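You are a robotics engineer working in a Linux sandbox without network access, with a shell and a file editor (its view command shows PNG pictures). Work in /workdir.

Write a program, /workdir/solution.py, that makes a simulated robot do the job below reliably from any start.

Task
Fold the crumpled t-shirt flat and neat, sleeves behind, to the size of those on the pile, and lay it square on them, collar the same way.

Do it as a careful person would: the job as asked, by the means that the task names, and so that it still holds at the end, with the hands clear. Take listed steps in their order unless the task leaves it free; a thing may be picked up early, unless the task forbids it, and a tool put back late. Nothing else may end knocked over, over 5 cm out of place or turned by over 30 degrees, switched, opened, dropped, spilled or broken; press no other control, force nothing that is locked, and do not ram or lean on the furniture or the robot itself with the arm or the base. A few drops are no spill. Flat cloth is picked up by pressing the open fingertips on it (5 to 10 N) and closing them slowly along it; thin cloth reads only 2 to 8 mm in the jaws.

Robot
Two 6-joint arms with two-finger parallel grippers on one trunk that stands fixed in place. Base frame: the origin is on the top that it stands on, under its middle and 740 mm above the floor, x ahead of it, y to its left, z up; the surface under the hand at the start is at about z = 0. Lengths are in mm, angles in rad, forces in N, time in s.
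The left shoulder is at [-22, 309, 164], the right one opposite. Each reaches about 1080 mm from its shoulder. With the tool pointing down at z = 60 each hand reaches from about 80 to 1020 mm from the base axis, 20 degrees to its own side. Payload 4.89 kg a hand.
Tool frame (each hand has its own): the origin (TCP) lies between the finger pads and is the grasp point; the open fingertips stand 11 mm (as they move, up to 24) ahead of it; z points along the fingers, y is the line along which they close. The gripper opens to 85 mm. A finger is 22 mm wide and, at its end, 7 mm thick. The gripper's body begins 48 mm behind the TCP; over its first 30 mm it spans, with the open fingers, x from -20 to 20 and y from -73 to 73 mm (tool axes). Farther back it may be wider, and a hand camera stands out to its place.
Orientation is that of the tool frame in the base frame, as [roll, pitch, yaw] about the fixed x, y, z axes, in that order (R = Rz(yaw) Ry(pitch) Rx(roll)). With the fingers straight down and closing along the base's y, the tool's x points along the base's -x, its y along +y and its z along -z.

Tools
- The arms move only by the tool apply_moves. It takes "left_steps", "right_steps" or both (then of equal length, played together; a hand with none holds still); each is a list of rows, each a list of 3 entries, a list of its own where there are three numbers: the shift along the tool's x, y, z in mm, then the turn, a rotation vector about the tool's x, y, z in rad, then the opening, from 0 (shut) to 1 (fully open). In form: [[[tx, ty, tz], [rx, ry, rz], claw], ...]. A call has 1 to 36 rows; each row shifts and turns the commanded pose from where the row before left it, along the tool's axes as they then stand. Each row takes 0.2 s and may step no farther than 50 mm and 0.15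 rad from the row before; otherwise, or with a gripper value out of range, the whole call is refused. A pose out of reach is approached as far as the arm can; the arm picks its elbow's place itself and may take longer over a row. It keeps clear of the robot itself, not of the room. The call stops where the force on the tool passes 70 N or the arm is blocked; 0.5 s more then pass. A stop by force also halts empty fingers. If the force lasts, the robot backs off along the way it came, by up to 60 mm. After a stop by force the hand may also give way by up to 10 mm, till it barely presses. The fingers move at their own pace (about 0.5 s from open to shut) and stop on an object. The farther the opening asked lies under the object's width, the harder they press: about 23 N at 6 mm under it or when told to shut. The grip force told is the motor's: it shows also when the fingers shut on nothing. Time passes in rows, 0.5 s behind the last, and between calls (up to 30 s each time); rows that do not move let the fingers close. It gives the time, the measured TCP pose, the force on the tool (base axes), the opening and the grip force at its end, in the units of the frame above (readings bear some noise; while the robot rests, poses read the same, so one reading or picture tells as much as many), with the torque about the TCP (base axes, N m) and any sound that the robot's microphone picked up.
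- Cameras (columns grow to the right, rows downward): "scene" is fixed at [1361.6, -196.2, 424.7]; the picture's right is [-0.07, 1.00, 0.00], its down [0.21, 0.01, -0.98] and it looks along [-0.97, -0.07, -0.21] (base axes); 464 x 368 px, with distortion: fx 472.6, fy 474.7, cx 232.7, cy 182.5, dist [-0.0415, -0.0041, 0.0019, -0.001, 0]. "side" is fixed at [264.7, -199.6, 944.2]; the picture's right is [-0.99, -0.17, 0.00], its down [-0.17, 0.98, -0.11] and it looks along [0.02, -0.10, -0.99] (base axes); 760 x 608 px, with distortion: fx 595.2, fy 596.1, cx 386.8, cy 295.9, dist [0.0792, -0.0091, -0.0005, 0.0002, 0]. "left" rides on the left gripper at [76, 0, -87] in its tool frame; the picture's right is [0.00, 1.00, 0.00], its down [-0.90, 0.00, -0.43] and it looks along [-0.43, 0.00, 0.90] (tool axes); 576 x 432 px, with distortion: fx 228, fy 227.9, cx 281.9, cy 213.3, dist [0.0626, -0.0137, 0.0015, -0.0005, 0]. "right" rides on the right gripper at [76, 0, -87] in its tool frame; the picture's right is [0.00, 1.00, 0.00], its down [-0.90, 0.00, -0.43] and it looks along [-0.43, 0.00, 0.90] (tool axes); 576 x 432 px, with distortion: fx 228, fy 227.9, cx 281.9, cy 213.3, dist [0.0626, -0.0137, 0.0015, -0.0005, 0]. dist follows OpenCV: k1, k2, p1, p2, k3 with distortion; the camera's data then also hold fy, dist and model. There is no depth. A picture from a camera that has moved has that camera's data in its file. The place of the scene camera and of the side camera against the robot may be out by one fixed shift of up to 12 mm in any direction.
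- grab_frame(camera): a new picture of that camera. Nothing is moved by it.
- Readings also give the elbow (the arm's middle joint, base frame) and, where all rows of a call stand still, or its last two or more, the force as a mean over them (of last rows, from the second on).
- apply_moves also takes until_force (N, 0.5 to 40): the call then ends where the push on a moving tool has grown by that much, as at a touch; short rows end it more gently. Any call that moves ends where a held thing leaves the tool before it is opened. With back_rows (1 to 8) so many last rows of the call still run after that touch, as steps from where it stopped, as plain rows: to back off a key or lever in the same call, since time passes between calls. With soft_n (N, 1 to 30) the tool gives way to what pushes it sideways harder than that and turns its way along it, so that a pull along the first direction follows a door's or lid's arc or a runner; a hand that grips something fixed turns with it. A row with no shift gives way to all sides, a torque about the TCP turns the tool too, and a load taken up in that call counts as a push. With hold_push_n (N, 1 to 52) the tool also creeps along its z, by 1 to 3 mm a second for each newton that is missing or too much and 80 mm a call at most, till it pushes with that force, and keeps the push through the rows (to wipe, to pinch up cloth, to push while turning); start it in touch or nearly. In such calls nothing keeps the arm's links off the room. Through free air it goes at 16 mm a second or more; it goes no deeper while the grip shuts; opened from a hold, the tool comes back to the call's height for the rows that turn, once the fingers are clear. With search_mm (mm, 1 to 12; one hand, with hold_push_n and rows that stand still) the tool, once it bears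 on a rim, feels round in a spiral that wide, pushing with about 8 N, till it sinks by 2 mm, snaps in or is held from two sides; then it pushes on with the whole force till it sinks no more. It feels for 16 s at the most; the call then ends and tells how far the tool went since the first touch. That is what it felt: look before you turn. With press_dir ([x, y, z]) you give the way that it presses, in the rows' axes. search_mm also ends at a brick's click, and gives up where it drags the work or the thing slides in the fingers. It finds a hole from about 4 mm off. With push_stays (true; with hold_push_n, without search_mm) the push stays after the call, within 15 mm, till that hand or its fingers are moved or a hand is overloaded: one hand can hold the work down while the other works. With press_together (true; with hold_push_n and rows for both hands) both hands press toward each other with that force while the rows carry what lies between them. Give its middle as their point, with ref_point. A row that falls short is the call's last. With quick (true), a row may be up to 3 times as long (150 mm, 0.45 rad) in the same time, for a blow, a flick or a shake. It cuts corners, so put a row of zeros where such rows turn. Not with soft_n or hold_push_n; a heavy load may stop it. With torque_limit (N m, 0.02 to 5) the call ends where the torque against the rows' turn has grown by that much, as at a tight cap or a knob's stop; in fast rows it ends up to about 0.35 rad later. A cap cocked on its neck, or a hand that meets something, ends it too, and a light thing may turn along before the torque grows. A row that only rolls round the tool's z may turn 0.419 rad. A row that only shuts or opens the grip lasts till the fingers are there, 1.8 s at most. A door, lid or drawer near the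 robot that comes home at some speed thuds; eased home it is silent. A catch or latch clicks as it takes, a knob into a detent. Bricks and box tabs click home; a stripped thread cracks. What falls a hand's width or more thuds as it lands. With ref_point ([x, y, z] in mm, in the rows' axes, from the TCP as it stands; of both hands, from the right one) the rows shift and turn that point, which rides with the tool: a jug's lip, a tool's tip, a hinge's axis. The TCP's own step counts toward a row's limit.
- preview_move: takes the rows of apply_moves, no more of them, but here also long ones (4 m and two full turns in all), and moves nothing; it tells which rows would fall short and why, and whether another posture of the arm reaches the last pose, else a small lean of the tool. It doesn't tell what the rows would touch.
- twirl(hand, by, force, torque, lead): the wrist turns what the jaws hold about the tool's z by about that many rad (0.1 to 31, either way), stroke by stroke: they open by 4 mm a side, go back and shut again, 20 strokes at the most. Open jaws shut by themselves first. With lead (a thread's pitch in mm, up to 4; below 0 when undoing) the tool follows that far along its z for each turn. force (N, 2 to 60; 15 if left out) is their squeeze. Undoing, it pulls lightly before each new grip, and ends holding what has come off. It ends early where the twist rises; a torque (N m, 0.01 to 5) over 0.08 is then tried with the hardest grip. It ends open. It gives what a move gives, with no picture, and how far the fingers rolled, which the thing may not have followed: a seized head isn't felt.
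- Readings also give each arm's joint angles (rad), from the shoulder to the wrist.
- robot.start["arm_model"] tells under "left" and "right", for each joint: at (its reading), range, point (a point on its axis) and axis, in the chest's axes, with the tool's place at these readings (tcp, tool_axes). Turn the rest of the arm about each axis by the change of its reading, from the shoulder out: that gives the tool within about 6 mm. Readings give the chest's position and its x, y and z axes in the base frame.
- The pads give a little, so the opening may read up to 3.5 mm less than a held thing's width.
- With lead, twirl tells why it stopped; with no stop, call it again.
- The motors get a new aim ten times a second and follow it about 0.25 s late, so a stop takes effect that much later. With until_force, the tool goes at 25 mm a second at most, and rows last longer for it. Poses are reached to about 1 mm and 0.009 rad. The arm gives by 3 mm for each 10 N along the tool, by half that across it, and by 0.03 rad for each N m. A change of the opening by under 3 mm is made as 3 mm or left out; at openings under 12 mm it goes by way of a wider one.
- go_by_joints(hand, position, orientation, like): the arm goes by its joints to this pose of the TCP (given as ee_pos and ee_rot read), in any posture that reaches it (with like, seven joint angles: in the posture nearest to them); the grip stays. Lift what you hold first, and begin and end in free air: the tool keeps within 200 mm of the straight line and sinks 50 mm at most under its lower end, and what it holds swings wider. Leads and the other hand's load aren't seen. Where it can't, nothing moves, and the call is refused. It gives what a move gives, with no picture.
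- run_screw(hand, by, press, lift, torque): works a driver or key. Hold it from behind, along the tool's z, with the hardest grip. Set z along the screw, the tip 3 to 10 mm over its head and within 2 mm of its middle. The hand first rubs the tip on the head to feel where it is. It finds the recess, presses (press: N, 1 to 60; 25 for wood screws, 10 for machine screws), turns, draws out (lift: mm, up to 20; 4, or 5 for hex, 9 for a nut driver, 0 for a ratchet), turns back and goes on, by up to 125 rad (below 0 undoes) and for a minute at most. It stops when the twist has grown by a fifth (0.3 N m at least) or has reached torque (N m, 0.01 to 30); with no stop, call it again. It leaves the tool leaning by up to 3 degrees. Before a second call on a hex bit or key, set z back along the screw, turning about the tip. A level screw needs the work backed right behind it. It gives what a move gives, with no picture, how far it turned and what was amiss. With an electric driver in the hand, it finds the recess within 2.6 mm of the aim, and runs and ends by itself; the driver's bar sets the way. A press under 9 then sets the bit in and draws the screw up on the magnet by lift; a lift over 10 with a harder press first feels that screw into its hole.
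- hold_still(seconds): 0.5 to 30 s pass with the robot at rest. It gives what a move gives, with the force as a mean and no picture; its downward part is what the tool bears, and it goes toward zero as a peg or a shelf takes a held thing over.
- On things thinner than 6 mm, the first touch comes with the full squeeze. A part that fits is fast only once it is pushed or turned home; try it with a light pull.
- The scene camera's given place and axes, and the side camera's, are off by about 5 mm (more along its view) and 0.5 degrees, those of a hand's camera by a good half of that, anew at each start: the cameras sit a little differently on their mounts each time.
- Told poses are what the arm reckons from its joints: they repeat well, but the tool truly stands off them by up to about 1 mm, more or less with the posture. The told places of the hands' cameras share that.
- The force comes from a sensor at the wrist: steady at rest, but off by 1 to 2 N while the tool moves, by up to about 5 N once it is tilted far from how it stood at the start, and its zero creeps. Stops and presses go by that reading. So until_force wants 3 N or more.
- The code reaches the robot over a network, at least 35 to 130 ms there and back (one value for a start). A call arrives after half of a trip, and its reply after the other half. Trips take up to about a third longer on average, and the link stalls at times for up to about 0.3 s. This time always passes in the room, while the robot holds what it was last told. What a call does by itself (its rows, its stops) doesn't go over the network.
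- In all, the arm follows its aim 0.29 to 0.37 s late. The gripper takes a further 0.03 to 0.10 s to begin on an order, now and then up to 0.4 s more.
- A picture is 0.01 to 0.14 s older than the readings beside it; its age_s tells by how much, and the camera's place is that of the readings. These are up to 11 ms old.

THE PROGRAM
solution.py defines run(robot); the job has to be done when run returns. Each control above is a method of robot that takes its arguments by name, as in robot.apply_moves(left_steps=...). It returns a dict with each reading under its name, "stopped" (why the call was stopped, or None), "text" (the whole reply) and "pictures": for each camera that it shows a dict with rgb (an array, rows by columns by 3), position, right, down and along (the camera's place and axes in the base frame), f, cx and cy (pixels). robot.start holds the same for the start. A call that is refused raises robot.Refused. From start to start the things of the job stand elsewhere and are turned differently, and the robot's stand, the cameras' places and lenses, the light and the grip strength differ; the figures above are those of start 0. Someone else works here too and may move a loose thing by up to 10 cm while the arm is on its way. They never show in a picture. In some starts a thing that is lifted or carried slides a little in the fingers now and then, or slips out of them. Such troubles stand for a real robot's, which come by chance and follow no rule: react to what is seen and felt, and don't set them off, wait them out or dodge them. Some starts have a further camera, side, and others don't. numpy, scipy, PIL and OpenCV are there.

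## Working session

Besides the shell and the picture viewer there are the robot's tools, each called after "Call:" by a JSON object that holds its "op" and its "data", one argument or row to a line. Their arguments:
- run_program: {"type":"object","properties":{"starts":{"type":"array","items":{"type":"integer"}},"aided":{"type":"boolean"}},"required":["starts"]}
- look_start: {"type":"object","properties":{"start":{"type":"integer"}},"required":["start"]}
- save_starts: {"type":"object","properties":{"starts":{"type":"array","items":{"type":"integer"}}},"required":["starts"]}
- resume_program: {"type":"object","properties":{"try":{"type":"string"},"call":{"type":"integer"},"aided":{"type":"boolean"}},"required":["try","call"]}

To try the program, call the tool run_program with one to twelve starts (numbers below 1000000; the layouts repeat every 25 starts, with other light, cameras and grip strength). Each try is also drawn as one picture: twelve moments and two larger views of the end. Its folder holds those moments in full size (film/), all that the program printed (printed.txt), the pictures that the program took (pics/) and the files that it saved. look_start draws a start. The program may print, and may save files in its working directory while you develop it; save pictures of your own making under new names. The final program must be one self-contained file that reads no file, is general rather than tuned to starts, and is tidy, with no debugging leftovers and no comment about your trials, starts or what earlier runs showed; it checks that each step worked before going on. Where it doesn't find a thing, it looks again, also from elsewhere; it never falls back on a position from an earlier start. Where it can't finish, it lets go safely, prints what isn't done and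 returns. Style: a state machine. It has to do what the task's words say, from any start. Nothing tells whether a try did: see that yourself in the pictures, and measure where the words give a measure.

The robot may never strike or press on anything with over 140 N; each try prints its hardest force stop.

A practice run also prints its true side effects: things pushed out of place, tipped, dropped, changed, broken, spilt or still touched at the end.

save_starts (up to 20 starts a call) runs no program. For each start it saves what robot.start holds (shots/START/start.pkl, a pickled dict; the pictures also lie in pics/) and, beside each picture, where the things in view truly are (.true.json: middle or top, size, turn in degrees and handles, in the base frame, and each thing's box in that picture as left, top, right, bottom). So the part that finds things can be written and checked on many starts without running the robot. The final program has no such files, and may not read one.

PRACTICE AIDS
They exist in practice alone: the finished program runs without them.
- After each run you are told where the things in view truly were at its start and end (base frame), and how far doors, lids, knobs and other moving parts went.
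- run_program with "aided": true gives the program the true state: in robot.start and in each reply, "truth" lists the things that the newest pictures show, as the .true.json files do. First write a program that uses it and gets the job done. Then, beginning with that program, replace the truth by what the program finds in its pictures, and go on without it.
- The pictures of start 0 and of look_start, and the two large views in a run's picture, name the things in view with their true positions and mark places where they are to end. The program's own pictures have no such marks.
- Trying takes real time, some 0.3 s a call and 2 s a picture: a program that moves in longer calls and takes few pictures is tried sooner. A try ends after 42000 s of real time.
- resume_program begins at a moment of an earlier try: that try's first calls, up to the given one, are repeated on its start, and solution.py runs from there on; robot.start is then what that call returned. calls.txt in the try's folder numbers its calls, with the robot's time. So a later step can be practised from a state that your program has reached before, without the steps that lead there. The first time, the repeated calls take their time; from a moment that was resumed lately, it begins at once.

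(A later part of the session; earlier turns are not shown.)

```bash
cd /workdir; ls; wc -l src/*.py; cat src/core.py
```

```text
build.py
pics
runs
shots
solution.py
src
start0
tools
view
    59 src/base0.py
   363 src/core.py
   298 src/core_old.py
   107 src/dev.py
    16 src/e1.py
    25 src/e10.py
    44 src/e11.py
    34 src/e2.py
    18 src/e3.py
   104 src/e4.py
    22 src/e5.py
    25 src/e6.py
    24 src/e7.py
    35 src/e8.py
    23 src/e9.py
   476 src/job.py
   444 src/job_P.py
   439 src/job_P2.py
   465 src/job_T.py
   471 src/job_V1.py
   461 src/job_X.py
   482 src/job_Y.py
   497 src/job_Z.py
   299 src/see.py
   253 src/see_V1.py
   298 src/see_Y.py
   281 src/see_Z.py
  1205 src/solution_019.py
  7268 total
import math
from collections import namedtuple

import cv2
import numpy as np
from scipy.spatial.transform import Rotation

HANDS = ("left", "right")
QUARTER = math.pi / 2
UP = np.array([0.0, 0.0, 1.0])


# ---------------------------------------------------------------- geometry

def unit(v):
    v = np.asarray(v, float)
    return v / max(np.linalg.norm(v), 1e-9)


def dist(a, b):
    return float(np.linalg.norm(np.asarray(a, float)[:2] - np.asarray(b, float)[:2]))


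def heading(v):
    return math.atan2(v[1], v[0])


def direction(angle):
    return np.array([math.cos(angle), math.sin(angle)])


def wrap(angle, period=2 * math.pi):
    return (angle + period / 2) % period - period / 2


def tool_axes(pose):
    """A pose is x, y, z, yaw and the lean (x, y) of the fingers out of straight down."""
    lean = Rotation.from_rotvec([pose[5], -pose[4], 0.0])
    return (lean * Rotation.from_euler("z", pose[3])).as_matrix() @ np.diag([-1.0, 1.0, -1.0])


def pose_of(position, axes, near_yaw):
    z = axes[:, 2]
    lean = unit(z[:2]) * math.acos(np.clip(-z[2], -1, 1))
    upright = Rotation.from_rotvec([-lean[1], lean[0], 0.0]).as_matrix() @ axes
    yaw = near_yaw + wrap(heading(-upright[:, 0]) - near_yaw)
    return np.r_[position, yaw, lean]


def clearance(limbs, others):
    """The smallest gap between two sets of capsules."""
    (a, ra), (b, rb) = ((np.concatenate([np.linspace(p, q, 9) for p, q, _ in group]),
                         np.repeat([radius for _, _, radius in group], 9)) for group in (limbs, others))
    return float((np.linalg.norm(a[:, None] - b, axis=2) - ra[:, None] - rb).min())


# ---------------------------------------------------------------- the robot

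class Stopped(Exception):
    """A move ended early: the cloth slipped out, or an arm met something."""


class Arm:
    """The build of one arm, its readings, and the pose and opening that it was last told."""
    UPPER, FORE, LINK, OFFSET, WRIST, FINGER = 425.0, 392.0, 100.0, 133.0, 242.0, 26.0
    NEAREST, SPAN, BACK = 280.0, 790.0, -160.0
    LEANS = np.array([(x, y) for x in range(-36, 37) for y in range(-36, 37) if math.hypot(x, y) <= 36]) * 0.04

    def __init__(self, name, start):
        self.name = name
        self.base = np.array(start["arm_model"][name]["point"][0]) + start["chest position"]
        self.side = np.sign(self.base[1])
        self.opening, self.holding = 1.0, False
        self.read(start)
        self.pose = pose_of(self.position, self.turn, 0.0)

    def read(self, reply):
        self.position = np.array(reply[self.name + "_ee_pos"], float)
        self.turn = Rotation.from_euler("xyz", reply[self.name + "_ee_rot"]).as_matrix()
        self.force = np.array(reply[self.name + "_contact_force"], float)
        self.width = reply[self.name + "_width"]

    def plane(self, wrist):
        """The heading of the arm's plane, and how far along it a wrist place lies."""
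        x, y = wrist[..., 0] - self.base[0], wrist[..., 1] - self.base[1]
        radius = np.maximum(np.hypot(x, y), self.OFFSET + 1)
        return np.arctan2(y, x) + self.side * np.arcsin(self.OFFSET / radius), np.sqrt(radius ** 2 - self.OFFSET ** 2)

    def rise(self, far, high):
        """The upper arm's slope that brings the forearm's end so far out and up."""
        span = np.hypot(far, high)
        bend = (self.UPPER ** 2 + span ** 2 - self.FORE ** 2) / (2 * self.UPPER * span)
        return np.arctan2(high, far) + np.arccos(np.clip(bend, -1, 1))

    def limbs(self, pose=None):
        """The arm as capsules (end, end, radius), as it stands or at a pose."""
        tcp, (x, y, z) = (self.position, self.turn.T) if pose is None else (pose[:3], tool_axes(pose).T)
        base, wrist = self.base, tcp - self.WRIST * z
        ahead = np.r_[direction(self.plane(wrist)[0]), 0]
        out = self.side * np.cross(ahead, UP)
        link = self.side * unit(np.cross(out, z))
        knee = wrist - self.OFFSET * out - self.LINK * link
        rise = self.rise((knee - base) @ ahead, knee[2] - base[2])
        elbow = base + self.UPPER * (math.cos(rise) * ahead + math.sin(rise) * UP)
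        return [(base * [1, 1, 0], base + 20 * UP, 78), (base, base + 163 * out, 68),
                (base + 138 * out, elbow + 138 * out, 60), (elbow + 163 * out, elbow + 7 * out, 68),
                (elbow + 7 * out, knee + 7 * out, 50), (knee - 13 * out, knee + self.OFFSET * out, 52),
                (wrist - 120 * link, wrist, 52), (wrist - 25 * z, tcp - 90 * z, 52),
                (tcp - 90 * z + 76 * x, tcp - 90 * z, 30), (tcp - 60 * z - 45 * y, tcp - 60 * z + 45 * y, 32),
                (tcp - 60 * z, tcp + 10 * z, 15 + self.width / 2)]

    def reaches(self, place, leans, slack=0.0):
        """For each lean of the tool, whether the arm gets to the place clear of its own base."""
        angle = np.maximum(np.linalg.norm(leans, axis=-1), 1e-6)
        z = np.stack([leans[..., 0] * np.sin(angle) / angle, leans[..., 1] * np.sin(angle) / angle, -np.cos(angle)], -1)
        wrist = np.asarray(place, float) - self.WRIST * z
        plane, far = self.plane(wrist)
        ahead = z[..., 0] * np.cos(plane) + z[..., 1] * np.sin(plane)
        outward = np.arctan2(ahead, -z[..., 2])
        knee = far - self.LINK * np.cos(outward), wrist[..., 2] - self.base[2] - self.LINK * np.sin(outward)
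        elbow = self.base[0] + self.UPPER * np.cos(self.rise(*knee)) * np.cos(plane) + np.minimum(163 * self.side * np.sin(plane), -25)
        nearest = self.NEAREST - np.interp(place[2], [300, 600], [0, 90])
        return ((np.hypot(far, self.OFFSET) > nearest - slack) & (np.hypot(*knee) < self.SPAN + slack)
                & (elbow > self.BACK - slack) & (np.hypot(ahead, z[..., 2]) > 0.45))

    def lean_for(self, place, along=None, prefer=(0.0, 0.0), slack=0.0):
        """The lean nearest to the preferred one, best along a given line, that reaches a place."""
        prefer = np.asarray(prefer, float)
        if self.reaches(place, prefer, slack):
            return prefer
        leans = self.LEANS[self.reaches(place, self.LEANS, slack)]
        if not len(leans):
            return unit(np.asarray(place[:2]) - self.base[:2]) * 1.2
        cost = np.linalg.norm(leans - prefer, axis=1)
        if along is not None:
            cost += 2.5 * np.abs((leans - prefer) @ [-along[1], along[0]])
        return leans[np.argmin(cost)]

    def at(self, place, yaw=None, along=None, prefer=(0.0, 0.0)):
        return np.r_[place, self.pose[3] if yaw is None else yaw, self.lean_for(place, along, prefer)]

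    def tips_at(self, place, yaw, along=None, prefer=(0.0, 0.0)):
        """The pose that puts the shut fingertips at a place."""
        pose = self.at(place + self.FINGER * UP, yaw, along, prefer)
        pose[:3] = place - self.FINGER * tool_axes(pose)[:, 2]
        return pose

    @property
    def tips(self):
        return self.position + self.FINGER * self.turn[:, 2]

    def can_roll(self, pose):
        return abs(self.plane(pose[:3] - self.WRIST * tool_axes(pose)[:, 2])[0] - pose[3]) < 2.85

    def way(self, begin, end, count):
        """Evenly spaced poses from one to another, leaning where the straight way is out of reach."""
        poses = np.linspace(begin, end, count + 1)
        knots = np.linspace(begin, end, 7)
        if not all(self.reaches(knot[:3], knot[4:], 15.0) for knot in knots[1:-1]):
            for knot in knots[1:-1]:
                knot[4:] = self.lean_for(knot[:3], prefer=knot[4:], slack=5.0)
            for axis in (4, 5):
                poses[:, axis] = np.interp(np.linspace(0, 6, count + 1), range(7), knots[:, axis])
        return poses


class Rig:
    """Both arms: straight moves, the fingers and the hands' cameras."""

    def __init__(self, robot):
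        self.robot, self.time = robot, 0.0
        self.arm = {hand: Arm(hand, robot.start) for hand in HANDS}

    def __getitem__(self, hand):
        return self.arm[hand]

    def play(self, rows, **options):
        """Runs one call; returns why it failed, if it did."""
        holders = [arm for arm in self.arm.values() if arm.holding and arm.opening == 0]
        reply = self.robot.apply_moves(**{hand + "_steps": r for hand, r in rows.items()}, **options)
        self.time = reply["time"]
        for arm in self.arm.values():
            arm.read(reply)
            arm.holding = arm.opening == 0 and arm.width > 1.15
        return reply["stopped"] or (None if all(arm.holding for arm in holders) else "the cloth slipped out")

    def resync(self, hands, always=False):
        for hand in hands:
            arm = self.arm[hand]
            if Rotation.from_matrix(arm.turn.T @ tool_axes(arm.pose)).magnitude() > 0.06:
                arm.pose = pose_of(arm.position, arm.turn, arm.pose[3])
            elif always or np.linalg.norm(arm.position - arm.pose[:3]) > 9:
                arm.pose = np.r_[arm.position, arm.pose[3:]]

    def tracks(self, paths, paces):
        """The poses of each row, the hands keeping step from one pose of their paths to the next."""
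        track = {hand: [self.arm[hand].pose] for hand in paths}
        most = 0.27 if max(paces) > 50 else 0.12
        for k, pace in enumerate(paces):
            ends = {hand: np.asarray(path[min(k, len(path) - 1)], float) for hand, path in paths.items()}
            least = max(np.linalg.norm((end - track[hand][-1])[:3]) / pace for hand, end in ends.items())
            for count in range(max(math.ceil(least), 1), 99):
                legs = {hand: self.arm[hand].way(track[hand][-1], end, count) for hand, end in ends.items()}
                steps = np.concatenate([np.diff(leg, axis=0) for leg in legs.values()])
                if np.hypot(steps[:, 3], np.linalg.norm(steps[:, 4:], axis=1)).max() < most:
                    break
            for hand, leg in legs.items():
                track[hand] += list(leg[1:])
        return track

    def room(self, paths):
        """The least gap between the two arms on their way through these poses."""
        track = self.tracks(paths, [60.0] * max(len(path) for path in paths.values()))
        count = len(next(iter(track.values())))
        limbs = [[arm.limbs(pose) for pose in track[hand][1:]] if hand in track else [arm.limbs()] * (count - 1)
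                 for hand, arm in self.arm.items()]
        return min(map(clearance, *limbs))

    def move(self, paths, pace=48.0, opening=None, **options):
        """Moves the hands together through their poses, at so many mm a row."""
        paces = np.broadcast_to(pace, max(len(path) for path in paths.values()))
        track, rows = self.tracks(paths, paces), {}
        for hand, poses in track.items():
            if opening is not None:
                self.arm[hand].opening = opening
            axes = [tool_axes(pose) for pose in poses]
            rows[hand] = [[(axes[i].T @ (poses[i + 1] - poses[i])[:3]).tolist(),
                           Rotation.from_matrix(axes[i].T @ axes[i + 1]).as_rotvec().tolist(), self.arm[hand].opening]
                          for i in range(len(poses) - 1)]
        if max(paces) > 50:
            options["quick"] = True
        for first in range(0, len(next(iter(rows.values()))), 36):
            stopped = self.play({hand: r[first:first + 36] for hand, r in rows.items()}, **options)
            for hand in paths:
                arm, poses = self.arm[hand], track[hand][first:first + 37]
                arm.pose = min(poses, key=lambda p: np.linalg.norm(p[:3] - arm.position)) if stopped else poses[-1]
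            self.resync(paths, always=bool(stopped))
            if stopped:
                raise Stopped(stopped)

    def fingers(self, hands, openings, **options):
        for hand in hands:
            self.arm[hand].opening = openings[-1]
        rows = [[[0, 0, 0], [0, 0, 0], float(opening)] for opening in openings]
        self.play({hand: rows for hand in hands}, **options)
        self.resync(hands, always=bool(options))

    def picture(self, camera):
        return View(self.robot.grab_frame(camera=camera)["pictures"][camera], camera, self.arm)


# ---------------------------------------------------------------- pictures

class View:
    """One picture of a hand's camera, with what of it is hidden by the robot."""

    def __init__(self, picture, camera, arms):
        self.rgb = np.asarray(picture["rgb"])
        self.place = np.array(picture["position"], float)
        self.axes = np.array([picture[k] for k in ("right", "down", "along")], float)
        self.focal = np.array([picture["f"], picture.get("fy", picture["f"])], float)
        self.centre = np.array([picture["cx"], picture["cy"]], float)
        self.lens = list(picture.get("dist", [0.0] * 5))
        self.clear = np.ones(self.rgb.shape[:2], np.uint8)
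        for hand, arm in arms.items():
            self.hide(arm.limbs()[:5] if hand == camera else arm.limbs())
        tips = arms[camera].position + 27 * arms[camera].turn[:, 2] + 14 * arms[camera].turn[:, 0]
        self.clear[int(self.project(tips)[1]):] = 0

    def hide(self, limbs):
        circle = np.array([direction(a) for a in np.linspace(0, 2 * math.pi, 12, endpoint=False)])
        for a, b, radius in limbs:
            for ball in np.linspace(a, b, int(np.linalg.norm(b - a) / 25) + 2):
                ray = ball - self.place
                far = np.linalg.norm(ray)
                if far < 1.1 * radius:
                    continue
                side = unit(np.cross(ray, self.axes[0] + 0.01))
                ring = ball + circle @ [side, np.cross(unit(ray), side)] * radius / math.sqrt(1 - (radius / far) ** 2)
                u, v, ok = self.project(ring)
                if ok.sum() >= 3:
                    cv2.fillConvexPoly(self.clear, cv2.convexHull(np.c_[u, v][ok].astype(np.int32)), 0)

    def project(self, points):
        local = (np.asarray(points, np.float32) - self.place.astype(np.float32)) @ self.axes.T.astype(np.float32)
        depth = np.maximum(local[..., 2], 1.0)
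        x, y = local[..., 0] / depth, local[..., 1] / depth
        r2 = np.minimum(x * x + y * y, 4.0)
        k1, k2, p1, p2, k3 = self.lens
        gain = 1 + r2 * (k1 + r2 * (k2 + r2 * k3))
        u = (x * gain + 2 * p1 * x * y + p2 * (r2 + 2 * x * x)) * float(self.focal[0]) + float(self.centre[0])
        v = (y * gain + 2 * p2 * x * y + p1 * (r2 + 2 * y * y)) * float(self.focal[1]) + float(self.centre[1])
        return u, v, (local[..., 2] > 1) & (x * x + y * y < 36)


class Plan:
    """Pictures laid together as seen from straight above, at one height; colours are relative to the table's."""
    LOW, HIGH, CELL, WORK = np.array([-100.0, -1020.0]), (800.0, 620.0), 2.0, 530.0

    def __init__(self, views, z=4.0):
        xs, ys = (np.arange(a, b, self.CELL, dtype=np.float32) for a, b in zip(self.LOW, self.HIGH))
        grid = np.stack(np.broadcast_arrays(xs[:, None], ys[None, :], np.float32(z)), -1)
        self.xy = grid[..., :2]
        best = np.zeros(grid.shape[:2], np.float32)
        self.colour = np.zeros(grid.shape, np.float32)
        for view in views:
            u, v, ok = view.project(grid)
            u, v = np.where(ok, u, -9).astype(np.float32), v.astype(np.float32)
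            seen = cv2.remap(view.clear, u, v, cv2.INTER_NEAREST) > 0
            seen &= (u > 2) & (v > 2) & (u < view.rgb.shape[1] - 3) & (v < view.rgb.shape[0] - 3)
            near = seen & (grid[..., 0] < self.WORK)
            if near.sum() < 500:
                continue
            colour = cv2.remap(cv2.GaussianBlur(view.rgb.astype(np.float32), (0, 0), 0.6) + 6, u, v, cv2.INTER_LINEAR)
            samples = colour[near][::7]
            colour /= np.median(samples[samples.sum(1) >= np.percentile(samples.sum(1), 75)], axis=0)
            ray = grid - view.place.astype(np.float32)
            worth = seen * np.abs(ray[..., 2]) * 1e6 / np.einsum("ijk,ijk->ij", ray, ray) ** 1.5
            better = worth > best
            best[better], self.colour[better] = worth[better], colour[better]
        self.seen = best > 0
        self.tint = np.log((self.colour[..., 2] + 1e-3) / (self.colour[..., 0] + 1e-3))
        self.blue = cv2.morphologyEx((self.tint > 0.5).astype(np.uint8), cv2.MORPH_OPEN, disc(1))
        sharp, soft = (cv2.GaussianBlur(self.colour.mean(2), (0, 0), size) + 1e-3 for size in (0.6, 3.0))
        self.grain = np.clip(sharp / soft - 1, -0.025, 0.025)

    def places(self, pixels):
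        return self.LOW + np.asarray(pixels, float).reshape(-1, 2)[:, ::-1] * self.CELL

    def pixels(self, places):
        return np.round((np.asarray(places, float).reshape(-1, 2) - self.LOW)[:, ::-1] / self.CELL).astype(np.int32)

    def sample(self, image, places):
        columns, rows = np.clip(self.pixels(places), 0, np.array(image.shape[1::-1]) - 1).T
        return image[rows, columns]

    def front_edge(self):
        """How far ahead the table ends: where the ground darkens most, in the median over its width."""
        light, ground = self.colour[..., 1], self.seen & (cv2.dilate(self.blue, disc(4)) == 0) & (self.xy[..., 0] > 300)
        fall = np.where(ground[:-6] & ground[6:], light[:-6] - light[6:], 0)
        columns = fall.max(0) > 0.15
        return float(np.median(self.xy[fall.argmax(0)[columns] + 3, 0, 0])) if columns.any() else math.inf


def disc(radius):
    return cv2.getStructuringElement(cv2.MORPH_ELLIPSE, (2 * radius + 1, 2 * radius + 1))


def signed_distance(inside):
    """The distance to a mask's border in cells, below zero within it."""
    within, without = (cv2.distanceTransform(m.astype(np.uint8), cv2.DIST_L2, 5) for m in (inside > 0, inside == 0))
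    return np.where(inside > 0, 0.5 - within, without - 0.5).astype(np.float32)


def patches(mask, least):
    """The mask's connected parts with their holes filled, the largest first."""
    contours = cv2.findContours(mask.astype(np.uint8), cv2.RETR_EXTERNAL, cv2.CHAIN_APPROX_NONE)[0]
    contours = sorted((c for c in contours if cv2.contourArea(c) * Plan.CELL ** 2 > least), key=cv2.contourArea)
    return [cv2.fillPoly(np.zeros(mask.shape, np.uint8), [c], 1) for c in contours[::-1]]


def rim(mask):
    return max(cv2.findContours(mask, cv2.RETR_EXTERNAL, cv2.CHAIN_APPROX_NONE)[0], key=len)[:, 0]
```

```bash
cd /workdir; cat src/job.py
```

```text
# ---------------------------------------------------------------- the job

class GiveUp(Exception):
    """The job cannot be finished."""


class Job:
    """A state machine: each state does one step, checks it and returns the next state.

    The shirt is hung from two grips and dragged in over the table's edge, each time by better grips: two far-apart
    tips, the shoulders, the hem, and last the line of the cross fold, which leaves it doubled with the chest on top.
    Then it is hung from the line of one side fold and laid on the pile to and fro, so that both sides go under."""
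    LOOKOUT = {"left": (300, -80, 560), "right": (330, -580, 560)}
    ASIDE = {"left": (420, 300, 450), "right": (430, -620, 330)}
    ROPE = {"left": [(440, -200, 860), (430, -145, 760), (330, 70, 510), (315, 80, 420)],
            "right": [(440, -150, 860), (430, -200, 760), (405, -480, 490), (405, -500, 420)]}
    BY_ROPE = {"left": (380, -60, 500), "right": (380, -470, 500)}
    OPENING, WIDE_OPENING, PRESS = 0.42, 0.66, 7.0
    TWO_LAYERS, FOUR_LAYERS = 2.55, 4.6
    EDGE_IN, SIDE_IN, IN_JAWS = 21.0, 19.0, 8.0
    # The fingertips' way over the pile: (across it, from its middle away from the work place; above its top).
    TO_AND_FRO = ((-314, 545, 0), (-274, 452, 0), (-94, 302, 0.1), (86, 262, 0.5), (201, 257, 0.7), (186, 217, 0.7), (96, 200, 0.6),
                  (11, 115, 0.5), (-54, 58, 0.5), (-116, 22, 0.5))
    PACE = 34
    MOST_STEPS, MOST_TIME = 80, 780.0

    def __init__(self, robot):
        self.rig = Rig(robot)
        self.left, self.right = self.rig["left"], self.rig["right"]
        self.edge = self.pile_patch = self.pile = self.pile_top = None
        self.sight = self.lay = self.doubled = None
        self.poses = self.span = self.held = self.line = self.grip_depths = None
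        self.drawer, self.turned_over, self.missed = "right", False, []

    def run(self, state=None):
        state = state or self.find_pile
        for _ in range(self.MOST_STEPS):
            try:
                state = state()
            except Stopped:
                state = self.recover
            if state is None:
                return
        raise GiveUp("it took too many attempts")

    # ---- looking

    def go(self, places, yaw=0.0):
        """Lifts empty hands and takes them to places, by a way round where they would meet."""
        paths = {}
        for hand, place in places.items():
            arm = self.rig[hand]
            here, goal = arm.pose[:3], arm.at(place[:3], place[3] if len(place) > 3 else yaw)
            clear = np.r_[here[:2] + 0.3 * (goal[:2] - here[:2]), max(here[2], min(goal[2], 200))]
            back = here - 36 * arm.turn[:, 2]
            paths[hand] = [np.r_[back, arm.pose[3:]], arm.at(back + 45 * UP, prefer=arm.pose[4:]), arm.at(clear), goal] if here[2] < 180 else [goal]
        plans = [paths]
        if len(paths) == 2:
            first = {hand: path[:-2] for hand, path in paths.items()}
            wide = {hand: first[hand] + [self.outward(hand), path[-1]] for hand, path in paths.items()}
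            plans += [wide] + [{**paths, hand: wide[hand]} for hand in HANDS]
            plans += [{**wide, hand: (first[hand] or [self.rig[hand].pose]) * 2 + paths[hand]} for hand in HANDS]
        self.rig.move(self.roomiest(plans), pace=95)

    def outward(self, hand):
        arm = self.rig[hand]
        return arm.at([max(arm.pose[0], 380), arm.pose[1] + 90 * arm.side, max(arm.pose[2], 200)])

    def roomiest(self, plans):
        rooms = []
        for plan in plans:
            rooms.append(self.rig.room(plan))
            if rooms[-1] > 35:
                break
        return plans[int(np.argmax(rooms))]

    def views(self, places):
        self.go(places)
        return [self.rig.picture(hand) for hand in places]

    def folded_patches(self, plan):
        """The blue patches that look like a folded shirt, the squarest first."""
        found = []
        for patch in patches(plan.blue & (plan.xy[..., 0] < self.edge + 25), 60000):
            lengths = cv2.minAreaRect(rim(patch))[1]
            found.append((patch.sum() / (lengths[0] * lengths[1]), max(lengths) / min(lengths), patch))
        return [patch for fill, aspect, patch in sorted(found, key=lambda f: -f[0]) if fill > 0.86 and aspect < 1.7]

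    def see_shirt(self, views, z, between=(-math.inf, math.inf)):
        """What lies on the table beside the pile, taken to be at some height."""
        plan = Plan(views, z)
        was = plan.xy[self.pile_patch > 0].mean(0)
        for patch in self.folded_patches(plan):
            if dist(plan.xy[patch > 0].mean(0), was) < 150 and abs(patch.sum() / self.pile_patch.sum() - 1) < 0.12:
                self.pile_patch = patch
        beyond = plan.xy[..., 0] - self.edge
        on_table = (beyond < -16) | ((beyond < 6) & ((plan.blue > 0) | (plan.colour[..., 1] > 0.78)))
        known = plan.seen & on_table & (cv2.dilate(self.pile_patch, disc(6)) == 0)
        known &= (plan.xy[..., 1] > between[0]) & (plan.xy[..., 1] < between[1])
        found = patches(plan.blue & known, 3000)
        self.sight = Sight(plan, found[0], known.astype(np.uint8)) if found else None
        return self.sight is not None and len(self.sight.border) > 20

    def measure_pile(self):
        """Feels for the pile's height and takes its outline from above."""
        middle = Plan([]).xy[self.pile_patch > 0].mean(0)
        if self.pile_top is None:
            spot = middle + [40, -30]
            self.go({"left": [*spot, 130]})
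            try:
                self.rig.move({"left": [self.left.at([*spot, 100]), self.left.at([*spot, 20])]}, pace=[48, 10], until_force=3.0)
            except Stopped:
                pass
            self.pile_top = self.left.position[2] - 11
        plan = Plan(self.views({"left": [middle[0] + 20, middle[1] - 20, 530]}), 0.4 * self.pile_top)
        found = [patch for patch in self.folded_patches(plan) if dist(plan.xy[patch > 0].mean(0), middle) < 150]
        if found:
            self.pile = Packet(Sight(plan, found[0], plan.seen.astype(np.uint8)))
        return bool(found)

    def beside_pile(self, gap):
        """The y that lies so far from the pile's near side."""
        return self.pile.middle[1] - self.pile.width / 2 - gap

    # ---- handling

    def pinch_pose(self, hand, place, yaw):
        return self.rig[hand].at([*place, 30.0], yaw, along=direction(yaw))

    def tip_pose(self, hand, place, inward):
        pose = self.pinch_pose(hand, place, wrap(inward + 1.0, math.pi) - 1.0)
        return pose if self.rig[hand].can_roll(pose) else self.pinch_pose(hand, place, pose[3] + math.pi * -np.sign(pose[3]))

    def poses_across(self, places):
        """Pinches for the left and the right hand that raise one ridge between two places."""
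        return {hand: self.pinch_pose(hand, place, heading(places[1] - places[0])) for hand, place in zip(HANDS, places)}

    def approach(self, poses):
        """The ways down to some poses: straight, or in low from farther out where the arms would meet."""
        def ways(entry, lift):
            return {hand: [self.rig[hand].at(entry(pose), pose[3], prefer=pose[4:]), pose + [0, 0, lift, 0, 0, 0], pose]
                    for hand, pose in poses.items()}
        return self.roomiest([ways(lambda pose: pose[:3] + [0, 0, 130], 24), ways(lambda pose: [max(pose[0], 340), pose[1], 110], 50),
                              ways(lambda pose: pose[:3] + [90, 60, 100], 40)])

    def pinch(self, poses, least=TWO_LAYERS, opening=OPENING, nudge=None, most=math.inf):
        """Presses the open fingertips on the cloth and shuts them along it; again, further in, where they catch too little."""
        hands = list(poses)
        self.rig.move(self.approach(poses), pace=[95, 55, 12], opening=opening)
        for attempt in range(3):
            if attempt:
                opening += 0.06
                paths = {}
                for hand in hands:
                    pose = self.rig[hand].pose
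                    place = pose[:2] + nudge[hand] if nudge else self.sight.inward(pose[:2], self.sight.depth(pose[:2])[0] + 6)[0]
                    deeper = np.r_[place, pose[2:]]
                    paths[hand] = [end + [0, 0, lift, 0, 0, 0] for end, lift in ((pose, 1), (pose, 2), (pose, 25), (deeper, 25), (deeper, 3))]
                self.rig.move(paths, pace=25, opening=opening)
            self.rig.fingers(hands, [opening] * 3 + [*np.linspace(opening, 0, round(opening / 0.09) + 1)], hold_push_n=self.PRESS + attempt)
            hands = [hand for hand in hands if self.rig[hand].width < least]
            if not hands:
                break
        missed = [pose for hand, pose in poses.items() if not self.rig[hand].holding or self.rig[hand].width > most]
        self.missed = self.missed + missed if missed else []
        if missed:
            self.let_go(poses)
        return not missed

    def let_go(self, hands=HANDS):
        self.watch()
        self.rig.fingers(hands, [self.OPENING])

    def watch(self):
        pass

    def sweep(self, pairs, pace):
        self.rig.move(dict(zip(HANDS, zip(*pairs))), pace=pace)

    def abreast(self, x, y, z):
        """Poses for hands that hold the shirt along the table's edge, by the place midway between their fingertips."""
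        poses = [arm.tips_at(np.array([x, y + arm.side * self.span / 2, z]), -QUARTER, along=(1, 0)) for arm in (self.left, self.right)]
        return [pose + [0, 0, 12 * abs(math.sin(pose[4])), 0, 0, 0] for pose in poses]

    def hang(self, y, z):
        """Lifts the shirt by both hands and hangs it beyond the table's edge."""
        hung = self.abreast(self.edge + 65, y, z)
        rise = [arm.at([*(0.75 * arm.pose[:2] + 0.25 * pose[:2]), max(arm.pose[2], 260)], 0.75 * arm.pose[3] - 0.25 * QUARTER)
                for arm, pose in zip((self.left, self.right), hung)]
        self.sweep([rise, hung], 75)

    def stretch(self, y, z, most):
        """Draws the hands apart until the cloth between them is taut."""
        for _ in range(7):
            tension = (self.right.force - self.left.force)[1] / 2
            if 3.3 < tension < 11 or (tension < 11 and self.span > most - 5):
                return
            self.span += -36 if tension >= 11 else min(48 if tension < 2.3 else 26, most - self.span)
            self.sweep([self.abreast(self.edge + 65, y, z)], 48)

    def drag_in(self, x, y, z):
        """Lowers the hanging shirt beside the table and drags it in over the edge, to lie flat behind the hands."""
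        way = (self.edge + 85, z - 80), (self.edge + 65, 44), (x + 90, 18), (x + 20, 12), (x, 11)
        self.sweep([self.abreast(ahead, y, height) for ahead, height in way], [70, 70, 50, 24, 10])

    # ---- choosing grips

    def can_pinch(self, hand, pose):
        """Whether a hand reaches a place on the table with both fingertips level, and has not missed there."""
        lean = pose[4:]
        return (pose[0] < self.edge - 18 and dist(pose, (0, 0)) > 170 and (pose[1] > -400 if hand == "left" else pose[1] < 160)
                and np.linalg.norm(lean) < 0.62 and abs(lean @ direction(pose[3] + QUARTER)) < 0.1
                and self.rig[hand].can_roll(pose) and all(dist(pose, place) > 35 for place in self.missed))

    def choose_shoulders(self):
        """Picks a pinch on each shoulder, as near to the sleeve's seam as it lies open."""
        lay, seam = self.lay, 205
        points = [(u, Outline.top(u) + depth) for depth in (23, 48, 75) for u in (seam, 175, 230, 260, 300)]
        grips = [[grip for grip in (lay.grip(np.array([side * u, v])) for u, v in points) if grip and grip.place[0] < self.edge - 18]
                 for side in (1, -1)]
        pairs = [sorted((one, other), key=lambda grip: -grip.place[1]) for one in grips[0] for other in grips[1]]
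        for pair in sorted(pairs, key=lambda pair: sum(grip.cost + 0.3 * dist(np.abs(grip.point), points[0]) for grip in pair)):
            ridges = [lay.way(grip, (1, 0.3 * np.sign(grip.point[0]))) for grip in pair]
            self.poses = {hand: self.pinch_pose(hand, grip.place, wrap(ridge + QUARTER, math.pi) - QUARTER)
                          for hand, grip, ridge in zip(HANDS, pair, ridges)}
            self.span = dist(pair[0].point, pair[1].point) + 6
            if all(self.can_pinch(*entry) for entry in self.poses.items()) and self.rig.room(self.approach(self.poses)) > 25:
                return True
        return False

    def choose_tip(self, worth):
        """Picks the place of the cloth's rim that is worth most, best for the hand that is to draw it out."""
        sight = self.sight
        for hand in sorted(HANDS, key=lambda hand: hand != self.drawer):
            for place in sight.rim[np.argsort(-worth)][::12]:
                self.poses = {hand: self.tip_pose(hand, *sight.inward(place, 26))}
                if self.can_pinch(hand, self.poses[hand]):
                    return
        raise GiveUp("the shirt lies out of reach")

    # ---- states: from a heap to a flat shirt

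    def find_pile(self):
        for places in (self.LOOKOUT, {"left": (380, 200, 560), "right": (330, -760, 560)}):
            plan = Plan(self.views(places), 0.0)
            self.edge = plan.front_edge()
            found = self.folded_patches(plan)
            if found:
                self.pile_patch = found[0]
                break
        else:
            raise GiveUp("the pile was not found")
        if plan.xy[self.pile_patch > 0].mean(0)[1] < 100 or self.edge > 640:
            raise GiveUp("the pile or the table's free edge lies where both hands cannot work")
        return self.survey if self.measure_pile() else self.find_pile

    def survey(self):
        """Looks at the shirt: one that was laid out is taken by its shoulders, any other is drawn out anew.

        It ends face up if the left hand has the wearer's right side; so the hand that draws it out goes by that."""
        if self.rig.time > self.MOST_TIME:
            raise GiveUp("it took too long")
        held, self.held, self.lay = self.held, None, None
        if not (self.see_shirt(self.views(self.LOOKOUT), 4.0 if held is not None else 15.0)
                or self.see_shirt(self.views({"left": (200, 0, 560), "right": (250, -780, 560)}), 15.0)):
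            raise GiveUp("the shirt is not on the table")
        rim, off = self.sight.rim, self.sight.rim - self.sight.middle
        worth = np.linalg.norm(off, axis=1) + 150 * (off[:, 1] > 0)
        if held is not None:
            self.lay = lay = Lay(self.sight, held)
            worth = np.linalg.norm(rim[:, None] - held, axis=2).min(1)
            if lay.misfit < 0.5:
                collar_ahead = np.subtract(*lay.chest([(0, 0), (0, 100)]))[0] > 0
                right_way = self.turned_over or self.sight.shows_front(lay.chest) == collar_ahead
                self.turned_over = not right_way
                if right_way and self.choose_shoulders():
                    return self.take_shoulders
                hips = [lay.place((u, 560)) for u in (Outline.HALF, -Outline.HALF)]
                left_end = dist(hips[0], held[0]) < dist(hips[0], held[1])
                self.drawer = "left" if left_end == right_way else "right"
                worth = -np.linalg.norm(rim - hips[0], axis=1)
        self.choose_tip(worth)
        return self.draw_out

    def draw_out(self):
        """Takes the shirt by one hand."""
        (hand, pose), = self.poses.items()
        self.go({**self.ASIDE, hand: [*pose[:2], 300]}, pose[3] / 2)
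        return self.lay_rope if self.pinch(self.poses, 2.0) else self.survey

    def holder(self):
        """The hand that holds the shirt, and the other."""
        return (self.left, self.right) if self.left.holding else (self.right, self.left)

    def lay_rope(self):
        """Hangs the shirt from one hand and lowers its tail, the part farthest from the grip, on the table."""
        arm, other = self.holder()
        high, *way = self.ROPE[arm.name]
        aside = other.at(self.ASIDE[other.name])
        self.rig.move({arm.name: [arm.at([*(arm.pose[:2] + high[:2]) / 2, max(arm.pose[2], 380)]), arm.at(high, -QUARTER)],
                       other.name: [aside]}, pace=80)
        self.rig.move({arm.name: [arm.at(place) for place in way], other.name: [aside, other.at(self.BY_ROPE[other.name], 0.0)]}, pace=60)
        return self.take_tail

    def take_tail(self):
        """Pinches that tail with the other hand."""
        arm, other = self.holder()
        head = arm.pose
        if not self.see_shirt([self.rig.picture(other.name)], 10.0, sorted(head[1] + other.side * np.array([20, 700]))):
            self.let_go()
            return self.survey
        sight = self.sight
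        place, inward = sight.inward(sight.rim[np.argmax(np.linalg.norm(sight.rim - head[:2], axis=1))], 17)
        if not self.pinch({other.name: self.tip_pose(other.name, np.minimum(place, (self.edge - 18, math.inf)), inward)}, 2.0):
            return self.recover
        self.span = min(dist(place, head) + head[2] - 100, 660)
        return self.spread

    def spread(self):
        """Pulls the shirt taut between those two grips and lays it on the table, folded once along that line."""
        self.hang(-320, 545)
        self.stretch(-320, 545, 800)
        self.drag_in(172, self.beside_pile(180) - self.span / 2, 545)
        self.held = np.array([self.left.tips[:2], self.right.tips[:2]])
        self.let_go()
        return self.survey

    def take_shoulders(self):
        """Pinches both shoulders, and nothing that lies under them."""
        if self.pinch(self.poses, most=math.inf if self.missed else self.FOUR_LAYERS):
            return self.show_hem
        self.held = self.lay.crease.world(self.lay.held)
        return self.survey

    def show_hem(self):
        """Hangs the shirt by its shoulders, draws all of it on to the table, and puts its top down short of the hem."""
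        y = self.beside_pile(320)
        self.hang(y, 545)
        way = ((self.edge + 85, 465), (self.edge + 60, 230), (self.edge - 220, 200), (self.edge - 315, 375),
               (self.edge - 317, 380), (self.edge - 325, 200), (self.edge - 310, 60))
        self.sweep([self.abreast(x, y, z) for x, z in way], [70, 70, 52, 40, 3, 50, 50])
        self.let_go()
        return self.take_hem

    def take_hem(self):
        """Checks that the hem lies open and pinches its two corners."""
        y = self.beside_pile(320)
        if not self.see_shirt(self.views({"left": (400, y + 200, 470), "right": (400, y - 200, 470)}), 2.0):
            return self.survey
        self.hem = hem = End(self.sight, math.pi, 75)
        places = hem.frame.world([(self.EDGE_IN, way * (hem.width / 2 - self.SIDE_IN)) for way in (1, -1)])
        if not hem.is_whole() or self.sight.depth(places).min() < 9 or places[:, 0].max() > self.edge - 18:
            return self.survey
        if not self.pinch(self.poses_across(places)):
            return self.take_hem if len(self.missed) < 3 else self.survey
        self.grip_depths = hem.frame.local([self.left.pose[:2], self.right.pose[:2]])[:, 0]
        self.span = max(dist(self.left.pose, self.right.pose), 2 * (Outline.HALF - self.SIDE_IN)) + 8
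        return self.lay_by_hem

    def lay_by_hem(self):
        """Lays the shirt flat and face up, the hem nearest; its top stays hanging over the edge."""
        y = self.beside_pile(275)
        self.hang(y, 545)
        self.drag_in(self.edge - 400, y, 545)
        return self.take_waist

    # ---- states: folding

    def take_waist(self):
        """Pinches both sides on the line of the cross fold: hand by hand, so that the shirt cannot slide off."""
        hem = [arm.tips[:2] - [depth + self.IN_JAWS, 0] for arm, depth in zip((self.left, self.right), self.grip_depths)]
        line = Frame(np.mean(hem, axis=0) + [Outline.LENGTH - self.pile.length, 0], np.subtract(*hem)[::-1] * [1, -1])
        self.let_go(["left"])
        seen = self.see_shirt(self.views({"left": (380, line.origin[1] + 60, 520)}), 2.0)
        self.sides = minus, plus = sides(self.sight, line, -70, 10) if seen else (math.nan, math.nan)
        if not abs(minus - plus - 2 * Outline.HALF) < End.SLACK:
            return self.recover
        poses = self.poses_across(line.world([(0, plus + self.SIDE_IN), (0, minus - self.SIDE_IN)]))
        if not self.pinch({"left": poses["left"]}, nudge={"left": (0, -5)}):
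            return self.recover
        self.let_go(["right"])
        self.go({"right": [*poses["right"][:2], 160]}, poses["right"][3])
        if not self.pinch({"right": poses["right"]}, nudge={"right": (0, 5)}):
            return self.recover
        self.span = dist(self.left.pose, self.right.pose) + 10
        return self.fold_across

    def fold_across(self):
        """Hangs the shirt from that line and lays it down doubled, the hem's half underneath."""
        y = self.beside_pile(400)
        self.hang(y, 430)
        self.drag_in(self.edge - 372, y, 430)
        self.let_go()
        return self.take_side

    def take_side(self):
        """Checks the doubled shirt, and pinches both its halves at the two ends of its left side's line of fold."""
        y = self.beside_pile(400)
        self.go({"left": self.ASIDE["left"], "right": (400, y - 220, 500)})
        self.measure_pile()
        self.go({"left": (315, y + 80, 490, -math.pi)})
        if not self.see_shirt([self.rig.picture("left")], 4.0):
            return self.survey
        self.doubled = doubled = Doubled(self.sight, self.pile.length)
        if not self.is_square(doubled):
            return self.survey
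        if not self.sight.shows_front(doubled.places):
            self.drawer, self.turned_over = "right", True
            return self.survey
        across = -self.pile.width / 2 - 3
        hem_at = Outline.LENGTH - 2 * (Outline.LENGTH - doubled.length) + 8
        far, near = doubled.places([(across, max(hem_at, Outline.top(across)) + 12), (across, doubled.length)])
        inward = unit(far - near)
        near += (self.EDGE_IN - doubled.fold.frame.local(near)[0, 0]) * inward
        poses = {"left": self.pinch_pose("left", far, heading(inward) - math.pi), "right": self.pinch_pose("right", near, heading(inward))}
        if not self.pinch(poses, self.FOUR_LAYERS, self.WIDE_OPENING, {"left": -9 * inward, "right": 5 * inward}):
            return self.take_side if len(self.missed) < 3 else self.survey
        far, near = self.left.pose[:2], self.right.pose[:2]
        self.line, self.span = Frame((far + near) / 2, far - near), dist(far, near) + 6
        self.from_fold = doubled.fold.frame.local(self.line.origin)[0, 0]
        return self.turn_about

    def is_square(self, doubled):
        return (doubled.fold.is_whole() and doubled.misfit < 5 and abs(doubled.length - self.pile.length) < 18
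                and abs(doubled.skew) < 0.06 and abs(doubled.aside) < 20)

    def in_line(self, middle, turn, z, lean=0.0):
        """Poses for hands that hold the shirt along a line of some heading, the left hand ahead on it."""
        prefer = lean * direction(turn - QUARTER)
        return [arm.tips_at(np.r_[middle + arm.side * self.span / 2 * direction(turn), z], turn + roll, direction(turn + along), more * prefer)
                for arm, roll, along, more in ((self.left, -math.pi, 0.0, 1.0), (self.right, 0.0, QUARTER, 1.4))]

    def over_pile(self, across, height, lean, along=-5.0):
        """Poses for those hands by the pile: across it, from its middle away from the work place, and above its top."""
        along += (self.pile.length + self.doubled.length) / 2 - self.from_fold
        return self.in_line(self.pile.frame.world([along, -across])[0], heading(self.pile.frame.along) + math.pi, self.pile_top + height, lean)

    def turn_about(self):
        """Hangs the shirt from that line and turns it about, so that its collar points the way of the pile's."""
        line, goal = self.line, self.over_pile(*self.TO_AND_FRO[0])
        first, last = heading(line.along), heading(self.pile.frame.along) + math.pi
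        turned, high = (goal[0][:2] + goal[1][:2]) / 2, self.pile_top + self.TO_AND_FRO[0][1]
        lift = [self.in_line(line.world([0, aside])[0], first, z) for aside, z in ((20, 90), (20, 280))]
        turn = [self.in_line(line.origin + (turned - line.origin) * part, first + (last - first) * part, min(high, 280 + 1400 * part))
                for part in np.linspace(0, 1, 9)[1:]]
        self.sweep(lift + turn, [35, 55, 60, 60] + [40] * 6)
        self.watch()
        return self.stack

    def stack(self):
        """Drags the shirt's lower side on to the pile, and lays the rest back over it."""
        self.sweep([self.over_pile(*step) for step in self.TO_AND_FRO[1:]], [self.PACE] * (len(self.TO_AND_FRO) - 2) + [20])
        self.let_go()
        return self.inspect

    def inspect(self):
        middle = self.pile.middle
        self.go({"left": [middle[0] + 20, middle[1] - 20, 530], "right": [470, -150, 330, QUARTER]})
        self.rig.picture("left")
        return None

    def recover(self):
        """After a slip, a stop or a failed step: a hand that still holds the shirt draws it out anew."""
        self.held = None
        if clearance(self.left.limbs(), self.right.limbs()) < 15:
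            self.let_go()
            self.rig.move({hand: [arm.at(arm.pose[:3] + [0, 80 * arm.side, 0], prefer=arm.pose[4:])] for hand, arm in self.rig.arm.items()})
        arm, other = self.holder()
        self.let_go([other.name])
        if not arm.holding or len(self.missed) > 1:
            self.let_go()
            return self.survey
        self.go({other.name: self.ASIDE[other.name]})
        return self.lay_rope
```

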